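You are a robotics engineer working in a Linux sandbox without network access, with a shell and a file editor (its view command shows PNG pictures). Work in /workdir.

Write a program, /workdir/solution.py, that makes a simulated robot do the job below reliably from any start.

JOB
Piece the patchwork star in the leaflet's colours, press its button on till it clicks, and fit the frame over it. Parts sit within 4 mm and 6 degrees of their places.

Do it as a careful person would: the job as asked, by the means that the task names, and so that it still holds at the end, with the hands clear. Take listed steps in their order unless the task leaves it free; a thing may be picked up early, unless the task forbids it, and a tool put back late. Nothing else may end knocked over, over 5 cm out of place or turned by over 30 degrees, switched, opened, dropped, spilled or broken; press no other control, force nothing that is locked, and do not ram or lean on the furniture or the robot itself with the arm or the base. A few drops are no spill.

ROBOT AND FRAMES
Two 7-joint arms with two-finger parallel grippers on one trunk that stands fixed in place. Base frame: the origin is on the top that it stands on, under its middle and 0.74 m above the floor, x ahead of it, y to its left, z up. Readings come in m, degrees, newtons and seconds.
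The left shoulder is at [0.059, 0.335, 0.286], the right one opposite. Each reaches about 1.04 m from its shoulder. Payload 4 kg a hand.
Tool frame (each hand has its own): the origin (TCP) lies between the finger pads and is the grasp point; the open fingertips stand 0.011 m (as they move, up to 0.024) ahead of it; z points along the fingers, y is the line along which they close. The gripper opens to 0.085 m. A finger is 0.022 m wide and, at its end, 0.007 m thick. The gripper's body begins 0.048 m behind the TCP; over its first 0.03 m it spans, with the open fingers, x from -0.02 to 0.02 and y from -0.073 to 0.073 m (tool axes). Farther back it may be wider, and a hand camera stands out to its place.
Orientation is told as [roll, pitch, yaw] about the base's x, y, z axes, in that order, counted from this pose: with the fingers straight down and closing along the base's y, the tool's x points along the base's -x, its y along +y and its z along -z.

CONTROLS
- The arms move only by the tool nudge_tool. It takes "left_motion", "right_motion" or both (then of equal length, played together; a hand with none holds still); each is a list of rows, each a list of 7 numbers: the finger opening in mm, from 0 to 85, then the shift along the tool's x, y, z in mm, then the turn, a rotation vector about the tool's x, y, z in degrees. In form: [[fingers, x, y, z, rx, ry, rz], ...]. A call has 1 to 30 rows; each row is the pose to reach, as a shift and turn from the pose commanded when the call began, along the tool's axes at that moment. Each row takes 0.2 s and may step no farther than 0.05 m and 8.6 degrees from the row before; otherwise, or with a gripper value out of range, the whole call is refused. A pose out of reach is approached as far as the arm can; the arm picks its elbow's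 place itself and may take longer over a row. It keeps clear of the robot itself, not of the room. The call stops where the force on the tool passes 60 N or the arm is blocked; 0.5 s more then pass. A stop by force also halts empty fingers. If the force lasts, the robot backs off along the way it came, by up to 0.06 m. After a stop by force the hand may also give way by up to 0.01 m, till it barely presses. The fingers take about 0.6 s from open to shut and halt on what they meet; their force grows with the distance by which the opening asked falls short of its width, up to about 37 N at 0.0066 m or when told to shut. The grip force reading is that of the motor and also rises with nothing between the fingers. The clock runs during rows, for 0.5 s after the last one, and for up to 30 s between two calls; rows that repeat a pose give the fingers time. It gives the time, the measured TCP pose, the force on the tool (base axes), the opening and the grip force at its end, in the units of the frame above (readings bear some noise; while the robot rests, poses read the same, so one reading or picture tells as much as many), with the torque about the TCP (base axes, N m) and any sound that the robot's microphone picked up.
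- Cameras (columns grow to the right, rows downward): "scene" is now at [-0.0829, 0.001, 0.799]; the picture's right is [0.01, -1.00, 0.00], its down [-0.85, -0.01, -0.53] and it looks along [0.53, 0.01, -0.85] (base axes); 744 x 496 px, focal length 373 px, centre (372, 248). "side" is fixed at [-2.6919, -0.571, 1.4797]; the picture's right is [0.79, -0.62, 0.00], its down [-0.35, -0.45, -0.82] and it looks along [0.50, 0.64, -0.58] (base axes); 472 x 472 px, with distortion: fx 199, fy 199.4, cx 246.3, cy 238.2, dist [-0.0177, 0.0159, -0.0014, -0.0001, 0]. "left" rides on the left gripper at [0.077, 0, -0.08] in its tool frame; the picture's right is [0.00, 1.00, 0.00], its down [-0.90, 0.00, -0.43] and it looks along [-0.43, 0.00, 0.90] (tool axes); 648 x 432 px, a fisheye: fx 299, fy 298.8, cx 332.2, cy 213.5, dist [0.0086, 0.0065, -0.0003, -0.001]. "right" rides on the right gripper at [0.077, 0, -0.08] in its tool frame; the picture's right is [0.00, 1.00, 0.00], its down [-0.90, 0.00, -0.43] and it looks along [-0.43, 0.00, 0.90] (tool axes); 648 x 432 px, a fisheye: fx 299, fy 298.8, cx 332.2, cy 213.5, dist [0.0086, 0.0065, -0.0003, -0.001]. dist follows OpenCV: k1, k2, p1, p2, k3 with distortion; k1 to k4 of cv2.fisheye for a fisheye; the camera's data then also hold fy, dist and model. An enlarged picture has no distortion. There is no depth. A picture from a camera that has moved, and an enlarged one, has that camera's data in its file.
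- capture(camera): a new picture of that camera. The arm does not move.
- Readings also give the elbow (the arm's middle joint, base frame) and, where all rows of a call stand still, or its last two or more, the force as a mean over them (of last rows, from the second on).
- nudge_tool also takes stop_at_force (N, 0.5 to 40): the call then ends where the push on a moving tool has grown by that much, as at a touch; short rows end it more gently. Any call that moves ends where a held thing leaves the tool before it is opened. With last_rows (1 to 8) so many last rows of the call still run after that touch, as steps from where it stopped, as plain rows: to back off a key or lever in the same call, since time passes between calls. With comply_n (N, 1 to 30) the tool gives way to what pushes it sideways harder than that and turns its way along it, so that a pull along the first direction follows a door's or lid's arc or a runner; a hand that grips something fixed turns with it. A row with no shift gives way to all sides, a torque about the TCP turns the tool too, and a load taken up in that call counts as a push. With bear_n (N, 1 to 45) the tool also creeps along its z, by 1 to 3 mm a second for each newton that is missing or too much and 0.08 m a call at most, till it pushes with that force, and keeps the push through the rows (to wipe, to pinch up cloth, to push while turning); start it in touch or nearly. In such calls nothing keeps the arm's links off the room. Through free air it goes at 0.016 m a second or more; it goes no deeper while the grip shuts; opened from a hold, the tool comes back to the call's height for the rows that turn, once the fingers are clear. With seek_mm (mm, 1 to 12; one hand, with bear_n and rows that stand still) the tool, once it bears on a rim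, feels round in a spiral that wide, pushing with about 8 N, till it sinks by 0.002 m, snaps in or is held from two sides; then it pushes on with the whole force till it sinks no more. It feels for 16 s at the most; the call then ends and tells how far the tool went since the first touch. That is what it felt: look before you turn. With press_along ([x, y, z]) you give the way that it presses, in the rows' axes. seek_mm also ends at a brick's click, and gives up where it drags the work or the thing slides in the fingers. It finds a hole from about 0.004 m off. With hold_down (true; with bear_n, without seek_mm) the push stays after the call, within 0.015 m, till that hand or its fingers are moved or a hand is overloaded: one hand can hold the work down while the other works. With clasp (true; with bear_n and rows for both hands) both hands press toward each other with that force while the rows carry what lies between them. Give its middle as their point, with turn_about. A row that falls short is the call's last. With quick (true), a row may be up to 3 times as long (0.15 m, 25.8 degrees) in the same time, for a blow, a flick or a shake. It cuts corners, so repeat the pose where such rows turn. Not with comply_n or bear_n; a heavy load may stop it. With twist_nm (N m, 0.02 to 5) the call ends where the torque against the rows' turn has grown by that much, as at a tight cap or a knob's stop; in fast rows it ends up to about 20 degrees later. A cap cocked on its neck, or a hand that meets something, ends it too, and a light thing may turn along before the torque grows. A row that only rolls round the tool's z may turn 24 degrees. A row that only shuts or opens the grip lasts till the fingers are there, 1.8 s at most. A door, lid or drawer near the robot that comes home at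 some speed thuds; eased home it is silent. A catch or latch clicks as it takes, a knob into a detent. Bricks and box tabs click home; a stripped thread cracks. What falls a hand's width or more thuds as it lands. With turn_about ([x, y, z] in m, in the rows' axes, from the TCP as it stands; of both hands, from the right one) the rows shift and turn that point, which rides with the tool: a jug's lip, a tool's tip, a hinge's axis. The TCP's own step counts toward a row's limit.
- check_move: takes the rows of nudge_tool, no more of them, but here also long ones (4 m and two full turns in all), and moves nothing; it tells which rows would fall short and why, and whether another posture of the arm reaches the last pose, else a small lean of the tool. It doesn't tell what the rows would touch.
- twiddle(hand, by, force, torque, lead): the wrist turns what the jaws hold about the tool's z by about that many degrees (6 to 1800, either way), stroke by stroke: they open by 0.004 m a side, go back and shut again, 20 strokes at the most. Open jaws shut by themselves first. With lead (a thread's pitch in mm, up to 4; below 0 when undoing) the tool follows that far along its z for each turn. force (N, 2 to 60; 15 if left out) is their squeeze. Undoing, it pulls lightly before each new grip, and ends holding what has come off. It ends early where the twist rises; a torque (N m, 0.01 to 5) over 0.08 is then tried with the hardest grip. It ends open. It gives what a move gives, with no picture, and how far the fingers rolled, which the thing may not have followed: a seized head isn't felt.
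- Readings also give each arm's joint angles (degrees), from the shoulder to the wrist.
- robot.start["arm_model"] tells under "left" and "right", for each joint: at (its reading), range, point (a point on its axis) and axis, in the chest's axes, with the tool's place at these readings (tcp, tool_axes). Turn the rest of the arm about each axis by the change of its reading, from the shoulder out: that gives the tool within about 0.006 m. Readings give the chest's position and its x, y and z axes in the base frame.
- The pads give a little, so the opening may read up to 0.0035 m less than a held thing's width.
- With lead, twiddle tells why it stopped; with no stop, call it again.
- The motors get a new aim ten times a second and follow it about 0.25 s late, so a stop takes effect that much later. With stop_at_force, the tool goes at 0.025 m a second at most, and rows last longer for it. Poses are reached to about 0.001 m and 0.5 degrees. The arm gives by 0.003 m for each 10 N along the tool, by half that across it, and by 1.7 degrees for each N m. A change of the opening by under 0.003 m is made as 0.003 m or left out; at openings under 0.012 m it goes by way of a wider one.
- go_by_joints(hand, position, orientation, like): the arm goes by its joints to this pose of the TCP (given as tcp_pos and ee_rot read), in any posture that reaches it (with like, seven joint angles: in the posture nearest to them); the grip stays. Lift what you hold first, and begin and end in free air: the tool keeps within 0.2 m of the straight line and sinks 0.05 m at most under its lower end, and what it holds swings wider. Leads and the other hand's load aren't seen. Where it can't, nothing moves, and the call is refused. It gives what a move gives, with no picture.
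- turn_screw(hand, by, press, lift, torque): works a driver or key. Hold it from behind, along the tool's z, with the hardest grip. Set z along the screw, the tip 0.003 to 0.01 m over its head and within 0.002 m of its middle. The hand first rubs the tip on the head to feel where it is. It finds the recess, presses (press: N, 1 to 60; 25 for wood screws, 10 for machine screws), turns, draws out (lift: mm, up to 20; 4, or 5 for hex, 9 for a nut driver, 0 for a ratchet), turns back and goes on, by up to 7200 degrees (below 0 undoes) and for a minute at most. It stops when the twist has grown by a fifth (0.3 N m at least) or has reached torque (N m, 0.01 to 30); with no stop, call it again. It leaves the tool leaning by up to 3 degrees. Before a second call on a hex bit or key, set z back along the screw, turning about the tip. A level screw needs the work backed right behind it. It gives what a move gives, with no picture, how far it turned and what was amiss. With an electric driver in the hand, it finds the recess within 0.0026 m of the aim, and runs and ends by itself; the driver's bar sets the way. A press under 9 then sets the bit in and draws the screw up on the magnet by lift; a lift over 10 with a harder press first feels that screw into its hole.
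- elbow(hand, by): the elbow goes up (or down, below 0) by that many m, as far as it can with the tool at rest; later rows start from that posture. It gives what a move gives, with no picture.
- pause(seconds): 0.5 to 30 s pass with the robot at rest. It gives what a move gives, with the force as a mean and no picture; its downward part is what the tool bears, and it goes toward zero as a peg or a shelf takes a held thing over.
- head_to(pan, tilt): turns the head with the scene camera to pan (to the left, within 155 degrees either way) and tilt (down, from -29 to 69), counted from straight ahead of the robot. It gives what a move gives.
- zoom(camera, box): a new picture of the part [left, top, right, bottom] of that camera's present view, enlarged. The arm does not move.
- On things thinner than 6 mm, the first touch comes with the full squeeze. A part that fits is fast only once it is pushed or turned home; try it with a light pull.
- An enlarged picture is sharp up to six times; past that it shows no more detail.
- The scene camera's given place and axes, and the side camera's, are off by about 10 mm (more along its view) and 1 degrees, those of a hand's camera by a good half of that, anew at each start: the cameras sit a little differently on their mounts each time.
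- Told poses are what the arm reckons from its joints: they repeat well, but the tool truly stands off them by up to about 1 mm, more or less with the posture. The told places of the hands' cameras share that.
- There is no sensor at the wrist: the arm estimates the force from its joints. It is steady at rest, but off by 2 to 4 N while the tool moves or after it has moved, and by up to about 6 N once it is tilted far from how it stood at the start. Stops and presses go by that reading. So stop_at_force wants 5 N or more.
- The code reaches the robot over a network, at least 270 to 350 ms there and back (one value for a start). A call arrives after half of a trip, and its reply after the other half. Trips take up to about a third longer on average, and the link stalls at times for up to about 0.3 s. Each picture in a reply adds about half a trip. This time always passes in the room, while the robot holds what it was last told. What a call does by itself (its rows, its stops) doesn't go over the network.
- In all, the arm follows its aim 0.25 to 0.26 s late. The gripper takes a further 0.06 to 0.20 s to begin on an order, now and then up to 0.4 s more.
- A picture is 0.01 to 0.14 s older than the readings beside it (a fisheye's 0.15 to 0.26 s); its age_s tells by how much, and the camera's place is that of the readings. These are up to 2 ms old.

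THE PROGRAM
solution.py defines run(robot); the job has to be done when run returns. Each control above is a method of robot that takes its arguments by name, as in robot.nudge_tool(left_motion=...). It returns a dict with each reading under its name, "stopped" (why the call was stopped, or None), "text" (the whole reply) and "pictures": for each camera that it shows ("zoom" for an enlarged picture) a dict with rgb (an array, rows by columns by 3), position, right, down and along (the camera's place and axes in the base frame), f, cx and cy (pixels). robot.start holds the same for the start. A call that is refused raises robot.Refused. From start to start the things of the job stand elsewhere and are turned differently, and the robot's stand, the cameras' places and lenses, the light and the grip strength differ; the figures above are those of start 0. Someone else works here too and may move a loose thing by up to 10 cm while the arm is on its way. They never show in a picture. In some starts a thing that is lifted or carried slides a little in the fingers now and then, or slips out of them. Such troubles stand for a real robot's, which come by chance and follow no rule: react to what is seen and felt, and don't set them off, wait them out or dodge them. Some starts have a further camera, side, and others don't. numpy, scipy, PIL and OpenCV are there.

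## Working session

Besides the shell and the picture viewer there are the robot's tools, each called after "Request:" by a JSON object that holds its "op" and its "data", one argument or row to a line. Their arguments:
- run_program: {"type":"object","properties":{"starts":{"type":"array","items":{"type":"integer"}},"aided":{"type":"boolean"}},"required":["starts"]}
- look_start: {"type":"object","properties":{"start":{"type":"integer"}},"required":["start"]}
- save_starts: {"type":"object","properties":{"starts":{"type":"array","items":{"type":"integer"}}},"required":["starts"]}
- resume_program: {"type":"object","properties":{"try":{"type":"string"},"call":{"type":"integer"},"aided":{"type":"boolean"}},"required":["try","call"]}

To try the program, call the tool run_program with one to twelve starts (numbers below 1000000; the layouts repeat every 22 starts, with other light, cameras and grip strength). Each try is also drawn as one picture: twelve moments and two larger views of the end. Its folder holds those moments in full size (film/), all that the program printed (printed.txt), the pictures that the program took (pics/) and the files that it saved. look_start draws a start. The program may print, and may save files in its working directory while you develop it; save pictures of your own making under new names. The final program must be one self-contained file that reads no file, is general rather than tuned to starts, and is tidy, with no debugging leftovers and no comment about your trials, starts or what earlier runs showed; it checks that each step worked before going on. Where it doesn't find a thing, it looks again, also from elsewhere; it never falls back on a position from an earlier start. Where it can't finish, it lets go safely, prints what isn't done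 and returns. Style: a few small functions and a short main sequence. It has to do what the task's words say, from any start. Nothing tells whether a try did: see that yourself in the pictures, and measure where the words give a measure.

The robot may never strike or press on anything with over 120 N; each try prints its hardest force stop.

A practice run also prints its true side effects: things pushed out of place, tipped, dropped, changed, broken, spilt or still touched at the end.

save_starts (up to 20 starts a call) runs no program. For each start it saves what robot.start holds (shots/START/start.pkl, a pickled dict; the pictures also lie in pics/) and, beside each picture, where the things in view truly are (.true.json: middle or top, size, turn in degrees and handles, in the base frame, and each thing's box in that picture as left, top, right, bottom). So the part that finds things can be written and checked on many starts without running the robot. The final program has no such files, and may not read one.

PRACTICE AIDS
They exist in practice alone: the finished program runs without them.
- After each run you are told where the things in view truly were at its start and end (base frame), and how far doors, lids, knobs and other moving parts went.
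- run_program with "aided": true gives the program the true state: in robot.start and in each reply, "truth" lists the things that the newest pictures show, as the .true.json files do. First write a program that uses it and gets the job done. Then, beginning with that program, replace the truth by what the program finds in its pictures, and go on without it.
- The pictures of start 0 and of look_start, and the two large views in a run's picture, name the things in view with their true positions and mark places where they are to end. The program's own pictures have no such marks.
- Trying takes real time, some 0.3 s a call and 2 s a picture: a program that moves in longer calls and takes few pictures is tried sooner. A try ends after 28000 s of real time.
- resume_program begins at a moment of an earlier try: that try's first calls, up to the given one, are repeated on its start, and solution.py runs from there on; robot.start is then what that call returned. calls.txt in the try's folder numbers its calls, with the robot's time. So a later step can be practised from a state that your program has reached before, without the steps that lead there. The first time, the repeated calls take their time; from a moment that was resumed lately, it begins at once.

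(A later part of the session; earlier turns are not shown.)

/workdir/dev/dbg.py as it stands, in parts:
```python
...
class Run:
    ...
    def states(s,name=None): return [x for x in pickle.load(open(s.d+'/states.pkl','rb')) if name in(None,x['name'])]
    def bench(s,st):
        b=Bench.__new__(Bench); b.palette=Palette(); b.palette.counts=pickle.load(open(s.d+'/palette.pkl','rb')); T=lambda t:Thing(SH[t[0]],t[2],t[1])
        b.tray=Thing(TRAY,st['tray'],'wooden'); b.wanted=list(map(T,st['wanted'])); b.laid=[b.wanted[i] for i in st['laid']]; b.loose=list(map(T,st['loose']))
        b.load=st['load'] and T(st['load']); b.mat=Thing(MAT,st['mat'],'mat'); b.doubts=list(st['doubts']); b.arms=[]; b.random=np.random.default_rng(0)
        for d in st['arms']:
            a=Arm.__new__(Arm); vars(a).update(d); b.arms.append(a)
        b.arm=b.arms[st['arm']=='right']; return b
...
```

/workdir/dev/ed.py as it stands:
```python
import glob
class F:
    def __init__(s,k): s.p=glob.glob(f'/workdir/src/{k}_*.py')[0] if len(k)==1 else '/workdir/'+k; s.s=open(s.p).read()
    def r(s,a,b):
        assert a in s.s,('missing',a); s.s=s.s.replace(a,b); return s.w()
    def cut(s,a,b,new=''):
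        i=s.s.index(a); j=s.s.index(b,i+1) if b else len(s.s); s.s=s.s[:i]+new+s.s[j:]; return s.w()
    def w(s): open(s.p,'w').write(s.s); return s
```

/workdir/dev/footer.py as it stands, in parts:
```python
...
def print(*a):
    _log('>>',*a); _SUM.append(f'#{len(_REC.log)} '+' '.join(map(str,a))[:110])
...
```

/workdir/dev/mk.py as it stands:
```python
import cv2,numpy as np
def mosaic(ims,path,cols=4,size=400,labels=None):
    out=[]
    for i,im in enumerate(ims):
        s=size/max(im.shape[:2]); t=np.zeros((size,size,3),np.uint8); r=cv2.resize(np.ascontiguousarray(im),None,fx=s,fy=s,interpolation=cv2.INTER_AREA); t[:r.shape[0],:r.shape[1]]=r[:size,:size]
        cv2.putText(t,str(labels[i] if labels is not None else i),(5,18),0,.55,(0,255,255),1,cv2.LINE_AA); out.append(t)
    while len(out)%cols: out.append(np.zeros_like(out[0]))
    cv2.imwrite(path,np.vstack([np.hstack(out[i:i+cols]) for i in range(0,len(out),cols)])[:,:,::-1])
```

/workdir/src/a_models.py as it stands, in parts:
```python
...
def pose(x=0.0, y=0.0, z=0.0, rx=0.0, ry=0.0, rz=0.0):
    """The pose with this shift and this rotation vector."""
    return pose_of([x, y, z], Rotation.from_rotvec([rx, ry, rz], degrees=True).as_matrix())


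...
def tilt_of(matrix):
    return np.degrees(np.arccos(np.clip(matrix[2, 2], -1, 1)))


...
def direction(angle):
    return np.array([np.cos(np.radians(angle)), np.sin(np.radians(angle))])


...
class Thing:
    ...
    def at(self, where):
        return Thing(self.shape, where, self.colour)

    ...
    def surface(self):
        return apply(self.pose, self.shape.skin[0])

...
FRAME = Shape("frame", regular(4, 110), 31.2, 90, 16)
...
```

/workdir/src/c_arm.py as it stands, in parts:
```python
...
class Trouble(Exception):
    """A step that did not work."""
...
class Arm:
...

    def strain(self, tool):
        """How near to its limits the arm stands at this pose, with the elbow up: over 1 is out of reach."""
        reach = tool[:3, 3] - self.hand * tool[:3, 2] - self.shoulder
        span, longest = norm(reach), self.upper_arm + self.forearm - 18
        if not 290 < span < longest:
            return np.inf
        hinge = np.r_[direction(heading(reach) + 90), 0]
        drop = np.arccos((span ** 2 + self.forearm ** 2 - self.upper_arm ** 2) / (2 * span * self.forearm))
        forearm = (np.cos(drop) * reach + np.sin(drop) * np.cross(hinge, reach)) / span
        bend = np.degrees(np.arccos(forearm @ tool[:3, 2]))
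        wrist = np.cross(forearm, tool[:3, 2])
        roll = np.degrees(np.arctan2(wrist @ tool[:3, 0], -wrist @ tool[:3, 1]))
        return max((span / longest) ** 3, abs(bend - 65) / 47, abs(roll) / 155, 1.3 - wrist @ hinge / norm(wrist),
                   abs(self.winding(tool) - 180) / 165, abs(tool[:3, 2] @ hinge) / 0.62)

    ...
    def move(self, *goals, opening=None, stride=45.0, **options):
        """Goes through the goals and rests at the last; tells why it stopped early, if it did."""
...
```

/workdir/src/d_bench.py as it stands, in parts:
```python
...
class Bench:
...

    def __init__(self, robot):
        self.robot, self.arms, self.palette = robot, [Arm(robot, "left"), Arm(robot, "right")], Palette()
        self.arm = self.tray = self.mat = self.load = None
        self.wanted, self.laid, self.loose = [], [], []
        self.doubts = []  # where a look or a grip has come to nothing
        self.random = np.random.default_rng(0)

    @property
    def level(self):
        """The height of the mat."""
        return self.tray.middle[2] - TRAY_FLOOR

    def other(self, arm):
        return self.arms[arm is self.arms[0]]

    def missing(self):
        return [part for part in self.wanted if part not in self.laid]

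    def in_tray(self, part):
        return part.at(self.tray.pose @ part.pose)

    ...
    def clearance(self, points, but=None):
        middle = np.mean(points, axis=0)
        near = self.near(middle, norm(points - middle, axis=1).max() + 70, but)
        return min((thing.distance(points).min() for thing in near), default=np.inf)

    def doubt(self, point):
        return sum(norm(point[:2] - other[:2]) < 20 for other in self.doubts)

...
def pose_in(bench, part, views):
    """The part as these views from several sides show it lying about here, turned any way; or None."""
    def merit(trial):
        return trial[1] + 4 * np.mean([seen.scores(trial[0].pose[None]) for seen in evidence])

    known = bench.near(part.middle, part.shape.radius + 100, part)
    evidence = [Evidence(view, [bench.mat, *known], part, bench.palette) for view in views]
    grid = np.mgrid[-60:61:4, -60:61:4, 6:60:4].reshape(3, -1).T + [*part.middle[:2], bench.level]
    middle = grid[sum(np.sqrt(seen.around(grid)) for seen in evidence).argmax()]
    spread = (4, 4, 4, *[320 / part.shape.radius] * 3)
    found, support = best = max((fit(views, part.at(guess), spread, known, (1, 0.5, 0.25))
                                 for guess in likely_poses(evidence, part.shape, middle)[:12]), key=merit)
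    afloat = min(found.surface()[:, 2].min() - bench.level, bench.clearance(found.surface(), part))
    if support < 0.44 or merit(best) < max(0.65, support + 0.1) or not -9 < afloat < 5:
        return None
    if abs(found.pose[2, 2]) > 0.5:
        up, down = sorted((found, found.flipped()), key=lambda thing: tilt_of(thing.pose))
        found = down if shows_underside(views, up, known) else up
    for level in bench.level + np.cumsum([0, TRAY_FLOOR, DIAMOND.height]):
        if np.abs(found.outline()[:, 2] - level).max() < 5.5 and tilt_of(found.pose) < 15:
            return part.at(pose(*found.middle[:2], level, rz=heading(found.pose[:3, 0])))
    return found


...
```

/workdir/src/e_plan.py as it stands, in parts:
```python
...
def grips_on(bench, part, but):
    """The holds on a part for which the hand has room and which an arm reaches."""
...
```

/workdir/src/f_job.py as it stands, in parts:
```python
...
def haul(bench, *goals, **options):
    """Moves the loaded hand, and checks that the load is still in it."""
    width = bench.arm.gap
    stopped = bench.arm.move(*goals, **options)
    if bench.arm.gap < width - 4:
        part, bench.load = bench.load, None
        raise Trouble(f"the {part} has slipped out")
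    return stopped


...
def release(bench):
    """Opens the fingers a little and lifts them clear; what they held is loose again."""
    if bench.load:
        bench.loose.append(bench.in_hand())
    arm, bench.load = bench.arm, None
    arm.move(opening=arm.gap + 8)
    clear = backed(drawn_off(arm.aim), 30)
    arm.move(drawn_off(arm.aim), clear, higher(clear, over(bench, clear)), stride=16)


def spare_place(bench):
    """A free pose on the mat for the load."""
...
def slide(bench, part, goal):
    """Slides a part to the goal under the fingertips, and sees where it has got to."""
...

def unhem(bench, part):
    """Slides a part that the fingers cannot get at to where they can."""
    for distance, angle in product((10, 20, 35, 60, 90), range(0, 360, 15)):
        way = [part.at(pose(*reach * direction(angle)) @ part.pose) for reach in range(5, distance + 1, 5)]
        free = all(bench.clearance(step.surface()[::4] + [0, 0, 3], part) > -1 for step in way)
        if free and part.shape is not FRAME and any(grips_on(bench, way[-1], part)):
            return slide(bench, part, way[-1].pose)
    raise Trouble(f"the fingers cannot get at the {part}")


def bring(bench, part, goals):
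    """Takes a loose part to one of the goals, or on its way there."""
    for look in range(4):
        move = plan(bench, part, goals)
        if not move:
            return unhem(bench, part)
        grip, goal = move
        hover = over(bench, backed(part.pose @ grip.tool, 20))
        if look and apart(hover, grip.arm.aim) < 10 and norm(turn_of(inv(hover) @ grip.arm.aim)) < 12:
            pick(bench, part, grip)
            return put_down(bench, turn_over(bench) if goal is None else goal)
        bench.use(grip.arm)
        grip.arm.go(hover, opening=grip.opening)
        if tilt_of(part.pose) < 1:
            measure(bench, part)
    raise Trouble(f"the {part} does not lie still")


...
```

View /workdir/tmp/m.png

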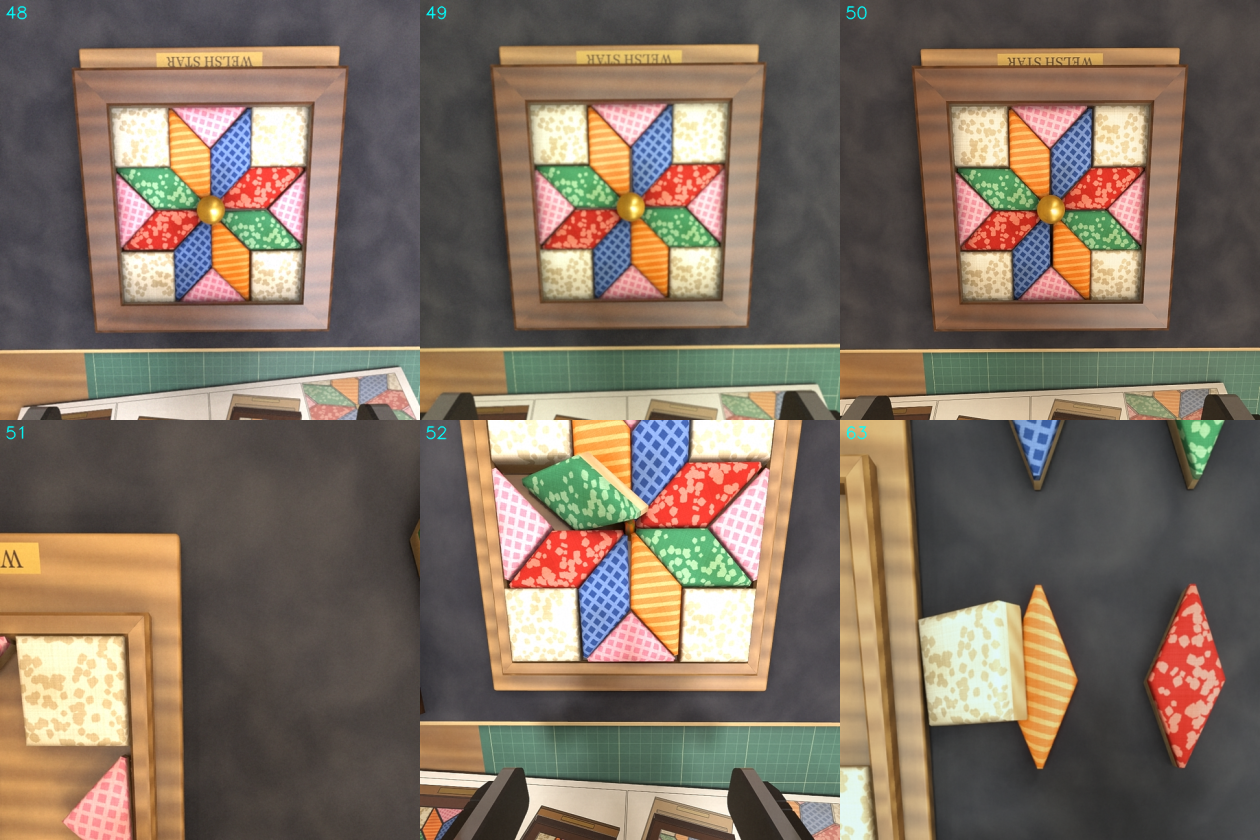

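```bash
cd /workdir
./show 030/51 395 505 | grep -v check_patches | cut -c1-190 | head -150
```

```text
#395 t885.7 r n2 g43 [259.1 13.5 46.6] [-0.2 -4.1 -157.2] F [-0.2 0.6 0.8] gap 42.2 OFF [-2.6 -0.1 2.0][0.1 0.2 0.3]
#396 t887.7 r n6 g43 [259.5 14.1 95.9] [-0.2 -4.0 -157.2] F [0.4 0.6 0.6] gap 42.2 OFF [-2.2 0.5 2.1][0.2 0.2 0.3]
#397 fit measure blue diamond s=0.59 [249.3 5.7 8.8] yaw -179.7 tilt 0.0 d [8.7 4.6 0.0 0.0 0.0 0.3]
#397 == bring blue diamond
#398 t892.0 r n11 g85 [430.4 132.0 250.3] [0.3 9.8 135.0] F [-0.6 0.4 0.3] gap 85.1 OFF [-2.9 0.1 1.6][-0.1 0.4 -0.0]
#399 fit find_mount hand fingers s=0.76 [423.7 132.8 253.1] yaw -45.5 tilt 171.0 d [-14.4 3.3 -3.7 0.4 -0.9 0.5]
#400 t895.3 r n2 g85 [431.9 132.3 249.3] [0.3 9.8 135.1] F [-1.2 0.8 -0.6] gap 85.1 OFF [-1.4 0.4 0.6][-0.1 0.4 0.1]
#401 fit tray_in wooden tray s=0.59 [476.2 86.6 21.0] yaw 45.4 tilt 0.0 d [-0.2 -0.4 0.2 0.0 0.0 0.4]
#402 t903.2 r n25 g85 [519.9 44.6 249.7] [0.2 10.1 -44.6] F [-0.8 0.9 -0.2] gap 85.1 OFF [-1.0 0.4 1.0][0.2 -0.1 0.4]
#403 fit tray_in wooden tray s=0.60 [475.7 89.6 21.4] yaw 45.4 tilt 0.0 d [0.9 -0.4 0.4 0.0 0.0 0.4]
mount right [3.8 -4.0 3.0] [ 0.48  0.3  -0.35] tray [476.0 88.1 21.0]
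#404 t909.6 r n17 g50 [249.0 5.6 93.7] [0.1 0.1 -157.1] F [-0.4 -0.6 -0.6] gap 50.6 OFF [-0.3 -0.1 0.4][-0.1 -0.1 0.1]
#405 fit measure blue diamond s=0.83 [253.9 11.6 8.8] yaw 0.8 tilt 0.0 d [1.6 0.4 0.0 0.0 0.0 0.8]
#406 t912.1 r n2 g50 [253.8 12.2 64.5] [-0.2 -0.1 -156.6] F [-1.8 -0.8 -0.5] gap 50.6 OFF [-0.1 0.6 0.5][0.1 0.2 0.1]
#407 t914.3 r n7 g50 [253.5 12.0 44.0] [-0.2 -0.1 -156.6] F [-1.5 -0.3 -0.7] gap 50.6 OFF [-0.4 0.4 0.0][0.1 0.2 0.1]
#408 t915.9 r n2 g26 [253.6 12.0 44.2] [-0.2 -0.1 -156.6] F [-1.5 -0.1 -0.3] gap 34.6 OFF [-0.3 0.4 0.2][0.1 0.2 0.1]
#409 t919.4 r n13 g26 [459.3 132.0 94.6] [0.0 0.1 134.9] F [-1.5 -0.8 -1.4] gap 34.6 OFF [-0.1 1.2 0.2][-0.1 -0.1 -0.1]
#410 fit measure_load blue diamond s=0.78 [458.9 130.3 59.4] yaw -67.1 tilt 0.2 d [1.3 -1.0 -0.0 -0.1 0.3 0.5]
#410 fit measure_load blue diamond s=0.72 [459.0 130.3 59.5] yaw -67.2 tilt 0.1 d [1.4 -0.9 0.1 -0.0 -0.0 0.4]
#411 fit measure_tray wooden tray s=0.66 [476.2 88.2 21.0] yaw 45.4 tilt 0.0 d [0.2 -0.2 0.0 0.0 0.0 0.0]
#412 t921.9 r n2 g26 [458.2 131.8 87.5] [-0.1 0.1 134.5] F [0.8 0.9 -0.6] gap 34.6 OFF [-0.7 0.5 1.0][-0.0 -0.2 -0.1]
#413 t924.5 r n9 g26 [458.9 131.8 65.5] [-0.1 0.0 134.5] F [-0.5 -0.5 0.4] gap 34.6 OFF [-0.0 0.5 0.2][0.0 -0.2 -0.1]
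#414 t925.9 r n2 g43 [458.9 131.9 65.7] [-0.1 0.0 134.5] F [-0.4 -0.5 0.4] gap 42.2 OFF [-0.0 0.6 0.4][0.0 -0.2 -0.1]
#415 t927.7 r n5 g43 [458.6 131.6 95.6] [-0.1 0.0 134.5] F [-0.7 -0.9 -1.1] gap 42.2 OFF [-0.3 0.2 -0.0][0.0 -0.2 -0.1]
#416 fit measure blue diamond s=0.77 [458.6 130.6 20.8] yaw -65.9 tilt 0.0 d [-0.2 -1.1 0.0 0.0 0.0 1.5]
#416 == install orange diamond
#416 == bring orange diamond
#417 t931.2 r n6 g50 [351.0 -43.1 93.5] [0.0 0.0 117.4] F [-0.7 0.6 -1.5] gap 50.6 OFF [-0.9 -0.4 -0.1][-0.0 -0.0 -0.1]
#418 fit measure orange diamond s=0.83 [351.6 -42.8 8.8] yaw 139.8 tilt 0.0 d [0.2 0.2 0.0 0.0 0.0 -0.2]
#419 t933.8 r n2 g50 [351.5 -42.2 63.4] [0.0 -0.1 117.4] F [-2.0 0.6 -0.2] gap 50.6 OFF [-0.1 0.6 -0.6][0.1 0.0 0.1]
#420 t935.8 r n6 g50 [351.6 -42.2 44.5] [0.0 -0.1 117.4] F [0.7 -0.7 -2.2] gap 50.6 OFF [0.0 0.6 0.5][0.1 0.0 0.1]
#421 t937.4 r n2 g26 [351.8 -42.1 44.8] [0.0 -0.1 117.4] F [0.6 -0.9 -2.1] gap 34.6 OFF [0.2 0.7 0.8][0.1 0.0 0.1]
#422 t939.4 r n6 g26 [395.1 36.5 94.2] [-0.2 -0.2 126.9] F [-1.0 -0.4 -1.0] gap 34.6 OFF [0.2 0.8 -0.0][0.3 -0.0 0.0]
#423 t940.6 r n2 g38 [394.0 34.3 94.5] [-0.2 -0.2 126.8] F [-0.7 0.6 -0.4] gap 37.8 OFF [-0.3 0.4 0.3][0.3 -0.0 -0.1]
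>> Trouble: DROP orange diamond
#423 == let_go
#424 t942.0 r n2 g46 [394.1 34.4 94.5] [-0.2 -0.2 126.8] F [-0.6 0.6 -0.3] gap 46.4 OFF [-0.2 0.5 0.3][0.3 -0.0 -0.1]
#425 t943.8 r n5 g46 [394.5 34.1 124.9] [-0.2 -0.2 126.8] F [-1.0 1.1 0.0] gap 46.4 OFF [0.2 0.2 0.7][0.3 -0.0 -0.1]
#426 t946.2 l n8 g51 [435.4 472.3 369.8] [-0.1 -0.1 -159.9] F [-2.1 -1.3 -0.1] gap 50.6 OFF [-0.2 -0.0 -0.2][0.1 0.1 0.1]
#427 t947.5 go_bl n1 g0 [435.4 472.1 369.7] [-0.1 -0.1 -159.8] F [-1.4 -1.1 0.3] gap 50.6
#428 t951.9 r n17 g46 [438.9 -471.2 369.7] [-0.2 -0.1 160.0] F [-0.6 2.1 0.3] gap 46.4 OFF [-0.4 -0.6 -0.3][0.2 0.0 -0.0]
#429 t953.6 go_br n1 g0 [438.9 -470.8 369.8] [-0.2 -0.1 160.0] F [-0.2 -0.2 1.0] gap 46.4
#430 t958.9 r n22 g85 [520.3 45.1 266.5] [-0.2 9.7 -44.6] F [-0.8 -1.3 0.2] gap 85.1 OFF [-0.0 0.4 -2.4][-0.4 -0.1 0.0]
#431 fit find_tray  whole s=0.62 [476.6 87.8 21.0] yaw 45.4 tilt 0.0 d [0.0 -0.5 0.0 0.0 0.0 -0.1]
#431 == survey
#432 t965.3 r n23 g85 [439.5 -470.9 370.1] [0.3 0.0 159.9] F [-0.6 0.3 -0.8] gap 85.1 OFF [0.2 -0.3 0.1][-0.3 0.1 -0.1]
#433 t966.4 go_br n1 g0 [439.5 -470.8 370.2] [-0.1 -0.1 160.0] F [0.5 0.2 -0.4] gap 85.1
#434 t969.2 l n10 g85 [431.8 131.2 269.5] [0.0 10.0 135.3] F [-1.8 -1.5 0.4] gap 85.1 OFF [-0.7 -0.2 0.6][-0.0 -0.0 -0.1]
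#435 t971.6 l n8 g85 [662.9 312.1 317.0] [0.0 10.1 135.2] F [-2.7 -0.8 0.5] gap 85.1 OFF [0.0 -0.0 0.3][-0.1 -0.1 -0.2]
#437 t974.5 l n8 g85 [456.6 106.8 317.4] [-0.2 10.2 135.2] F [-1.4 -0.3 1.1] gap 85.1 OFF [-1.3 -0.2 0.7][-0.0 -0.3 -0.1]
#439 t977.6 l n8 g85 [252.2 -98.4 317.1] [-0.1 10.1 135.2] F [-2.1 -0.5 -0.7] gap 85.1 OFF [-0.7 -0.2 0.4][-0.0 -0.1 -0.1]
#440 fit survey mat mat s=0.78 [502.0 63.5 8.8] yaw 45.0 tilt 0.0 d [0.1 -0.0 0.0 0.0 0.0 -0.0]
#440 == hunt orange
#441 t988.4 l n5 g85 [355.2 5.3 316.6] [0.0 10.1 135.2] F [-2.2 -0.2 -0.2] gap 85.1 OFF [-0.2 0.9 -0.1][-0.1 -0.1 -0.2]
#443 t991.5 l n8 g85 [560.0 209.6 316.2] [-0.1 10.2 135.2] F [-2.5 -0.2 0.4] gap 85.1 OFF [-0.4 0.0 -0.5][-0.1 -0.2 -0.1]
#444 == examine orange diamond
#445 t997.9 l n9 g85 [305.4 39.8 193.9] [0.0 10.0 135.4] F [-1.3 0.0 0.9] gap 85.1 OFF [-0.5 0.0 0.4][0.0 -0.0 0.0]
#446 t999.5 l n4 g85 [263.1 -45.1 194.0] [-0.1 10.0 135.4] F [-2.7 -0.2 1.0] gap 85.1 OFF [-0.5 -0.1 0.4][0.1 -0.1 0.0]
#448 t1002.0 l n6 g85 [389.9 83.3 194.3] [0.1 10.1 135.5] F [-2.4 0.2 0.6] gap 85.1 OFF [-0.1 0.2 0.7][-0.1 -0.0 0.1]
#450 t1004.1 l n4 g85 [263.5 81.1 194.3] [-0.1 10.1 135.4] F [-1.5 0.0 -0.5] gap 85.1 OFF [-0.2 -0.2 0.7][-0.0 -0.1 0.0]
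#451 fit pose_in orange diamond s=0.76 [349.9 -1.5 29.3] yaw -95.4 tilt 178.9 d [-1.4 0.4 0.9 1.5 6.1 -0.6]
   -> ('[349.7 -1.5 19.3]', 179)
#452 t1012.8 l n5 g85 [432.4 131.8 189.4] [0.0 10.0 135.4] F [-3.2 0.2 0.4] gap 85.1 OFF [-0.1 0.4 0.5][0.0 -0.0 0.0]
#453 == install orange diamond
#453 == bring orange diamond
#454 t1017.1 l n6 g50 [349.2 -0.0 94.3] [1.2 3.9 107.3] F [-2.4 -0.1 0.1] gap 50.6 OFF [-0.8 -0.4 -0.2][0.1 0.1 0.1]
#455 t1018.8 l n2 g50 [350.0 0.4 65.1] [1.3 4.0 107.4] F [-2.6 -0.2 0.3] gap 50.6 OFF [-0.0 -0.0 0.7][-0.1 0.2 0.2]
#456 t1021.0 l n7 g50 [349.4 0.0 44.3] [1.3 3.9 107.4] F [-0.5 -1.0 0.4] gap 50.6 OFF [-0.3 -0.3 -0.1][0.0 0.2 0.2]
#457 t1022.6 l n2 g26 [349.5 -0.2 44.7] [1.3 4.0 106.9] F [-0.8 -0.9 1.1] gap 34.6 OFF [-0.2 -0.5 0.3][-0.1 0.2 -0.3]
#457 == turn_over
#458 t1028.5 l n25 g26 [436.4 472.4 370.7] [0.0 0.2 -115.1] F [-1.3 -1.2 0.4] gap 34.6 OFF [0.8 0.1 0.7][0.2 -0.1 -0.1]
#459 t1029.8 go_bl n1 g0 [435.4 472.6 370.0] [-0.1 0.1 -115.1] F [-1.2 -1.0 -0.2] gap 34.6
#460 t1032.6 go_bl n1 g0 [467.6 262.7 357.0] [20.5 -19.2 -134.0] F [-1.4 -0.7 -1.0] gap 26.2 heard: thud stopped (left hand): the held thing left the tool; the commanded pose is now the meas
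>> Trouble: stopped (left hand): the held thing left the tool; the commanded pose is now the measured one
#460 == let_go
#461 t1036.8 l n15 g26 [289.7 7.9 155.0] [-0.4 -48.2 158.1] F [0.8 0.9 0.2] gap 26.2 OFF [0.4 1.7 -1.0][0.3 0.1 0.3]
#462 t1038.3 l n3 g26 [289.8 7.4 102.3] [-0.3 -48.3 158.2] F [-0.3 0.9 0.7] gap 26.2 OFF [0.5 1.2 -0.7][0.3 0.2 0.5]
#463 t1042.1 l n15 g26 [289.9 7.8 60.7] [-0.3 -48.2 158.2] F [-0.1 1.0 1.7] gap 26.2 OFF [0.6 1.6 -0.8][0.3 0.1 0.5]
#464 t1043.5 l n2 g34 [289.9 7.7 60.6] [-0.3 -48.2 158.2] F [-0.1 1.0 1.8] gap 34.6 OFF [0.6 1.5 -0.9][0.3 0.1 0.5]
#465 t1045.9 l n8 g34 [317.1 -3.3 129.7] [-0.3 -48.2 158.2] F [1.1 2.8 0.5] gap 34.6 OFF [0.4 1.8 -0.9][0.3 0.1 0.5]
#466 t1051.3 l n16 g34 [433.7 474.1 370.4] [-0.4 -0.2 -159.8] F [-1.3 -1.6 0.9] gap 34.6 OFF [-1.9 1.8 0.4][0.3 0.3 0.2]
#467 t1053.6 go_bl n1 g0 [435.3 472.6 369.5] [0.1 0.1 -159.9] F [-0.7 -1.3 -0.8] gap 34.6
#468 t1055.0 r n3 g85 [439.6 -470.7 370.1] [-0.1 -0.1 160.0] F [0.5 0.3 -0.9] gap 85.1 OFF [0.3 -0.1 0.1][0.1 0.1 -0.0]
#469 t1056.1 go_br n1 g0 [439.6 -470.7 370.1] [-0.1 -0.1 160.0] F [0.6 0.2 -0.9] gap 85.1
#470 t1058.9 l n10 g85 [433.5 131.3 268.9] [0.0 9.7 134.7] F [-1.7 -1.9 0.4] gap 85.1 OFF [-0.2 -0.4 0.0][0.2 0.2 -0.3]
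#471 fit find_tray  whole s=0.62 [477.4 88.4 21.0] yaw 45.1 tilt 0.0 d [0.3 0.4 0.0 0.0 0.0 0.0]
#471 == survey
#472 t1062.4 l n8 g85 [662.9 312.7 316.0] [0.1 9.9 135.0] F [-2.6 -0.7 -0.7] gap 85.1 OFF [-0.3 0.3 -0.7][0.0 0.1 -0.1]
#474 t1065.4 l n8 g85 [457.5 106.6 317.1] [0.0 9.9 134.9] F [-1.3 -0.6 0.7] gap 85.1 OFF [-0.7 -0.6 0.4][0.1 0.1 -0.2]
#476 t1068.3 l n8 g85 [253.1 -98.7 316.4] [-0.1 9.8 134.9] F [-1.3 -0.9 -0.6] gap 85.1 OFF [-0.1 -0.8 -0.3][0.2 0.1 -0.1]
#477 fit survey mat mat s=0.79 [501.8 63.4 8.8] yaw 45.0 tilt 0.0 d [-0.2 0.1 0.0 0.0 0.0 -0.0]
#477 == hunt orange
#478 t1080.1 l n5 g85 [355.9 5.1 316.7] [0.0 9.9 135.0] F [-1.6 -0.4 -0.4] gap 85.1 OFF [0.4 0.5 0.0][0.1 0.1 -0.1]
#480 t1083.1 l n8 g85 [559.8 210.7 316.5] [0.0 10.1 135.1] F [-3.4 -0.1 0.3] gap 85.1 OFF [-0.7 1.0 -0.2][-0.1 -0.1 0.0]
#481 == examine orange diamond
#482 t1090.1 l n9 g85 [259.3 142.0 193.7] [-0.2 10.1 135.0] F [-0.6 -2.0 1.2] gap 85.1 OFF [-0.7 -0.4 0.2][0.1 -0.2 -0.0]
#483 t1091.7 l n4 g85 [217.1 56.6 193.7] [-0.1 10.1 135.0] F [-2.8 -0.9 0.6] gap 85.1 OFF [0.0 -1.1 0.1][-0.0 -0.1 -0.0]
#485 t1094.2 l n5 g85 [344.3 185.5 192.9] [0.0 10.1 135.1] F [-2.4 -1.4 0.0] gap 85.1 OFF [0.0 0.4 -0.7][-0.1 -0.0 0.1]
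#487 t1096.3 l n4 g85 [217.7 183.9 193.1] [-0.1 10.1 135.0] F [-1.7 -1.1 -0.4] gap 85.1 OFF [-0.3 -0.2 -0.5][-0.0 -0.1 -0.0]
#488 fit pose_in orange diamond s=0.79 [308.5 110.1 12.6] yaw -58.9 tilt 19.3 d [0.3 0.4 3.1 1.6 0.6 0.3]
   -> None
#488 == examine orange diamond
#489 t1104.3 l n3 g85 [302.8 163.4 192.7] [0.0 10.0 135.1] F [-1.7 0.7 1.0] gap 85.1 OFF [0.4 -0.3 -0.8][0.0 0.0 0.0]
#490 t1106.1 l n4 g85 [259.5 78.5 193.6] [-0.1 10.1 135.0] F [-0.5 0.0 0.9] gap 85.1 OFF [-0.4 -0.5 0.3][-0.0 -0.1 -0.0]
#492 t1108.6 l n6 g85 [386.8 206.6 192.8] [0.0 10.1 135.0] F [-1.3 -2.0 0.7] gap 85.1 OFF [-0.2 0.2 -0.5][-0.1 -0.1 -0.1]
#494 t1110.7 l n4 g85 [260.1 204.4 192.8] [-0.2 10.2 135.1] F [-2.1 -0.9 0.0] gap 85.1 OFF [-0.6 -0.9 -0.5][-0.0 -0.3 0.1]
#495 fit pose_in orange diamond s=0.78 [308.7 109.9 12.6] yaw -59.0 tilt 19.5 d [-0.2 -0.4 2.4 -3.9 2.5 -0.8]
   -> None
#495 == examine orange diamond
#496 t1120.1 l n8 g85 [549.7 149.6 192.9] [0.2 10.0 135.1] F [-1.7 0.0 0.6] gap 85.1 OFF [-0.2 0.0 -0.6][-0.1 0.1 0.0]
#497 t1121.7 l n4 g85 [506.8 65.1 193.1] [0.1 10.0 135.1] F [-1.3 -0.1 0.5] gap 85.1 OFF [-0.4 0.1 -0.2][-0.0 0.0 0.0]
#499 t1124.2 l n5 g85 [634.3 193.4 192.8] [0.2 10.0 135.1] F [-2.1 -1.2 -0.4] gap 85.1 OFF [-0.0 1.0 -0.5][-0.1 0.1 0.0]
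#501 t1126.4 l n4 g85 [507.3 191.4 193.1] [0.1 10.1 135.1] F [-2.8 -0.1 0.7] gap 85.1 OFF [-0.7 0.1 -0.2][-0.1 -0.0 0.0]
#502 fit pose_in orange diamond s=0.00 [587.3 86.1 9.0] yaw -41.8 tilt 83.6 d [0.0 -0.0 -0.0 0.0 0.0 -0.0]
   -> None
>> Trouble: one orange diamond is not to be seen
#502 == let_go
#503 t1132.7 l n2 g85 [507.7 191.4 193.0] [0.1 10.0 135.1] F [-2.9 0.0 0.8] gap 85.1 OFF [-0.3 0.1 -0.3][-0.0 0.0 0.0]
#504 t1134.5 l n5 g85 [508.2 191.3 223.3] [0.1 10.0 135.1] F [-2.3 -1.9 0.0] gap 85.1 OFF [0.2 -0.0 -0.0][-0.0 0.0 0.0]
#505 t1137.5 l n11 g85 [434.3 472.7 369.5] [0.1 -0.1 -159.9] F [-0.5 -1.6 0.5] gap 85.1 OFF [-1.3 0.4 -0.5][-0.1 0.1 0.1]
```

```bash
cd /workdir
./py t18.py 030/51:481 030/63:215 030/52:700,730; ./show 030/52 660 740 | grep -v check_patches | grep -v "^#[0-9]* t" | cut -c1-200
```

```text
030/51 488 orange diamond (array([306.2, 112.4,  22.1]), 19, array([0.32, 0.08])) best s 0.79 [306. 112.  22.] 7
030/63 222 orange diamond None best s 0.72 [ 530. -220.   19.] 7
030/52 734 green diamond (array([542. ,  80.2,  41.7]), 45, array([0.34, 0.63])) best s 0.73 [542.  80.  42.] 8
030/52 761 green diamond (array([542. ,  80.3,  42. ]), 45, array([0.35, 0.63])) best s 0.77 [542.  80.  42.] 9
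#663 fit measure_load orange diamond s=0.84 [568.2 69.1 58.7] yaw 22.7 tilt 0.4 d [0.4 0.1 0.2 -0.1 0.0 0.3]
#663 fit measure_load orange diamond s=0.85 [568.1 69.1 58.6] yaw 22.7 tilt 0.3 d [0.4 0.1 0.1 0.0 -0.0 0.3]
#664 fit measure_tray wooden tray s=0.74 [525.0 51.1 21.3] yaw 90.0 tilt 0.0 d [0.1 0.1 0.0 0.0 0.0 -0.1]
#669 fit measure orange diamond s=0.84 [568.5 68.6 21.3] yaw 22.7 tilt 0.0 d [2.1 1.1 0.0 0.0 0.0 2.7]
#669 == install green diamond
#669 == bring green diamond
#671 fit measure green diamond s=0.86 [530.2 -262.3 8.9] yaw 0.1 tilt 0.0 d [-0.3 -0.3 0.0 0.0 0.0 0.1]
>> Trouble: DROP green diamond
#676 == let_go
#684 fit find_tray  whole s=0.65 [524.3 51.5 21.3] yaw 90.0 tilt 0.0 d [0.4 0.7 0.0 0.0 0.0 -0.1]
#684 == survey
#693 fit survey mat mat s=0.75 [560.4 50.6 8.9] yaw 90.0 tilt 0.0 d [-0.1 0.1 0.0 0.0 0.0 0.0]
#693 == hunt green
#697 == examine green diamond
#704 fit pose_in green diamond s=0.73 [547.3 75.4 34.6] yaw -112.2 tilt 46.0 d [1.3 0.3 1.6 -3.0 -0.9 -0.5]
   -> ('[542.1 80.4 41.6]', 46)
#708 fit measure pink triangle s=0.85 [456.5 50.1 21.3] yaw -179.6 tilt 0.0 d [-0.4 -0.1 0.0 0.0 0.0 0.4]
#709 fit measure_tray wooden tray s=0.79 [525.0 51.1 21.3] yaw 90.1 tilt 0.0 d [-0.0 0.2 0.0 0.0 0.0 0.0]
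#709 == install pink triangle
#709 == install green diamond
#709 == bring green diamond
#709 == unhem green diamond
>> Trouble: the fingers cannot get at the green diamond
#709 == let_go
#717 fit find_tray  whole s=0.65 [525.3 50.8 21.3] yaw 90.1 tilt 0.0 d [-0.3 -0.3 0.0 0.0 0.0 -0.0]
#717 == survey
#723 fit survey mat mat s=0.72 [560.3 50.5 8.9] yaw 90.0 tilt 0.0 d [-0.1 0.1 0.0 0.0 0.0 -0.0]
#723 == hunt green
#727 == examine green diamond
#734 fit pose_in green diamond s=0.73 [547.3 75.3 34.7] yaw -112.2 tilt 45.8 d [0.3 -0.2 1.4 -2.9 1.6 -2.1]
   -> ('[542.0 80.2 41.7]', 46)
#736 == install green diamond
#736 == bring green diamond
#736 == unhem green diamond
>> Trouble: the fingers cannot get at the green diamond
#736 == let_go
```

View /workdir/tmp/m.png

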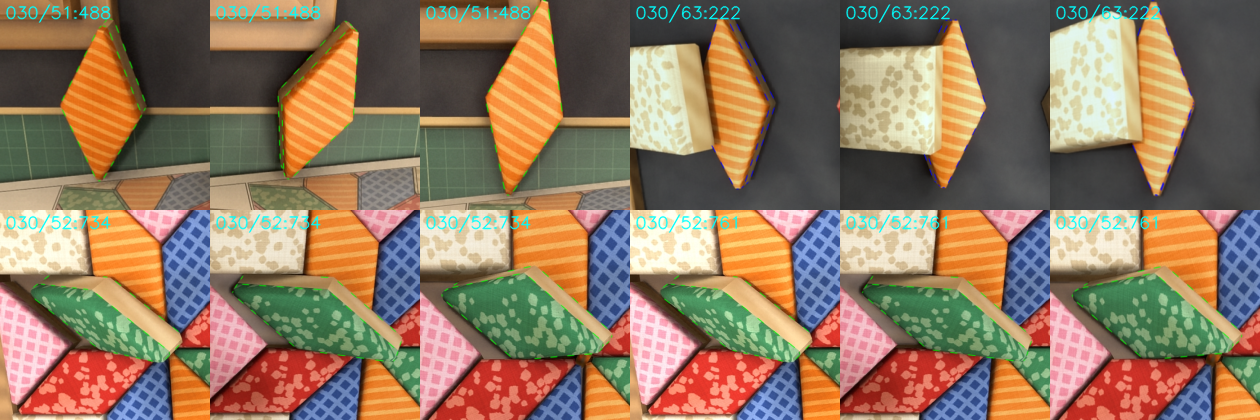

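```bash
cd /workdir/dev && python3 - <<'E'
from ed import F
F('d').r("not -9 < afloat < 5","not -15 < afloat < 5")
F('c').r('''    def strain(self, tool):''','''    @property
    def holds(self):
        return self.gap > self.opening + 4

    def strain(self, tool):''')
F('f').r('''    width = bench.arm.gap
    stopped = bench.arm.move(*goals, **options)
    if bench.arm.gap < width - 4:
''','''    stopped = bench.arm.move(*goals, **options)
    if not bench.arm.holds:
''').r('''        if bench.load:
            goal = spare_place(bench)''','''        if bench.load and bench.arm.holds:
            goal = spare_place(bench)''').cut('def unhem','def bring','''def unhem(bench, part):
    """Slides a part that the fingers cannot get at to where they can, or else a little toward where it has room."""
    def shifted(distance, angle):
        return part.at(pose(*distance * direction(angle)) @ part.pose)

    def room(distance, angle):
        return bench.clearance(shifted(distance, angle).surface()[::2] + [0, 0, 3], part)

    if part.shape is FRAME:
        raise Trouble(f"the fingers cannot get at the {part}")
    for distance, angle in product((10, 20, 35, 60, 90), range(0, 360, 15)):
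        free = all(room(reach, angle) > -1 for reach in range(5, distance + 1, 5))
        if free and any(grips_on(bench, shifted(distance, angle), part)):
            return slide(bench, part, shifted(distance, angle).pose)
    angle = max(range(0, 360, 15), key=lambda angle: room(12, angle) + bench.doubt(part.middle) * bench.random.normal(0, 2))
    bench.doubts.append(part.middle)
    slide(bench, part, shifted(12, angle).pose)


''')
E
cat > t20.py <<'E'
from dbg import *
import dbg
r=Run('030_start52')
for st in r.states('unhem')[:4]:
    b=r.bench(st); part=next(p for p in b.loose if np.allclose(p.pose,st['args'][0][2])); there=b.in_tray(b.missing()[0])
    dbg.slide=lambda bench,part,goal:print('   slide',(goal-part.pose)[:2,3],'place is at',(there.middle-part.middle))
    print(st['n'],part,part.middle,tilt_of(part.pose)); t0=time.time(); unhem(b,part); print(time.time()-t0)
E
cd ..; ./py t20.py; ./show 030/52 150 260 | grep -v check_patches | grep -v "^#[0-9]* t" | cut -c1-200
```

```text
195 pink triangle [488.79  35.28  28.89] 173.50698721713624
   slide [12.  0.] place is at [-31.05  15.13   2.42]
0.09358906745910645
222 pink triangle [489.75  35.31  31.62] 179.31999854050932
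   slide [10.  0.] place is at [-32.27  15.05  -0.31]
0.008060693740844727
709 green diamond [542.06  80.36  41.6 ] 46.04333083372419
   slide [ 0. 12.] place is at [  0.52  13.45 -10.28]
0.814363956451416
736 green diamond [542.03  80.15  41.68] 45.85388961841172
   slide [ 0. 12.] place is at [  0.83  13.56 -10.36]
0.7966241836547852
#154 fit measure pink triangle s=0.65 [527.3 117.6 21.3] yaw 93.0 tilt 0.0 d [-1.1 -1.8 0.0 0.0 0.0 2.9]
#154 == slide pink triangle
#160 fit measure pink triangle s=0.65 [526.1 118.0 21.3] yaw 92.2 tilt 0.0 d [1.0 -0.7 0.0 0.0 0.0 2.2]
#161 fit measure_tray wooden tray s=0.70 [525.6 50.7 21.3] yaw 90.1 tilt 0.0 d [-0.2 0.1 0.0 0.0 0.0 0.0]
#161 == install pink triangle
#161 == bring pink triangle
#163 fit measure pink triangle s=0.72 [682.4 298.6 8.9] yaw 90.1 tilt 0.0 d [0.1 0.6 0.0 0.0 0.0 0.1]
>> Trouble: DROP pink triangle
#168 == let_go
#176 fit find_tray  whole s=0.70 [525.4 50.4 21.3] yaw 90.1 tilt 0.0 d [-0.3 0.1 0.0 0.0 0.0 -0.0]
#176 == survey
#182 fit survey mat mat s=0.74 [560.4 50.8 8.9] yaw 90.0 tilt 0.0 d [0.2 0.1 0.0 0.0 0.0 -0.0]
#182 == hunt pink
#186 == examine pink triangle
#193 fit pose_in pink triangle s=0.58 [487.9 34.6 38.8] yaw -89.3 tilt 173.6 d [0.2 1.0 0.4 -2.1 -4.0 0.8]
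   -> ('[488.8 35.3 28.9]', 174)
#195 == install pink triangle
#195 == bring pink triangle
#195 == unhem pink triangle
>> Trouble: the fingers cannot get at the pink triangle
#195 == let_go
#203 fit find_tray  whole s=0.69 [525.4 50.5 21.3] yaw 90.1 tilt 0.0 d [-0.1 0.1 0.0 0.0 0.0 -0.0]
#203 == survey
#209 fit survey mat mat s=0.72 [560.4 50.4 8.9] yaw 90.0 tilt 0.0 d [-0.5 -0.0 0.0 0.0 0.0 0.0]
#209 == hunt pink
#213 == examine pink triangle
#220 fit pose_in pink triangle s=0.56 [488.6 34.8 40.3] yaw -89.6 tilt 179.3 d [1.6 0.5 0.2 0.4 -6.2 -0.8]
   -> ('[489.8 35.3 31.6]', 179)
#222 == install pink triangle
#222 == bring pink triangle
#222 == unhem pink triangle
#222 == slide pink triangle
#228 fit measure pink triangle s=0.42 [489.4 35.1 41.6] yaw -89.8 tilt 179.3 d [0.1 0.4 0.0 0.0 0.0 0.2]
#228 == examine pink triangle
#235 fit pose_in pink triangle s=0.56 [497.0 35.0 38.9] yaw -89.7 tilt 178.5 d [0.9 -0.3 1.7 -2.8 -5.6 -0.3]
   -> ('[497.7 34.9 31.3]', 179)
#235 == bring pink triangle
>> Trouble: the fingers have missed the pink triangle
#239 == let_go
#247 fit find_tray  whole s=0.69 [525.3 50.2 21.3] yaw 90.1 tilt 0.0 d [-0.3 -0.1 0.0 0.0 0.0 -0.0]
#247 == survey
#253 fit survey mat mat s=0.69 [560.4 50.6 8.9] yaw 90.0 tilt 0.0 d [0.2 0.0 0.0 0.0 0.0 -0.0]
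#253 == hunt pink
#257 == examine pink triangle
```

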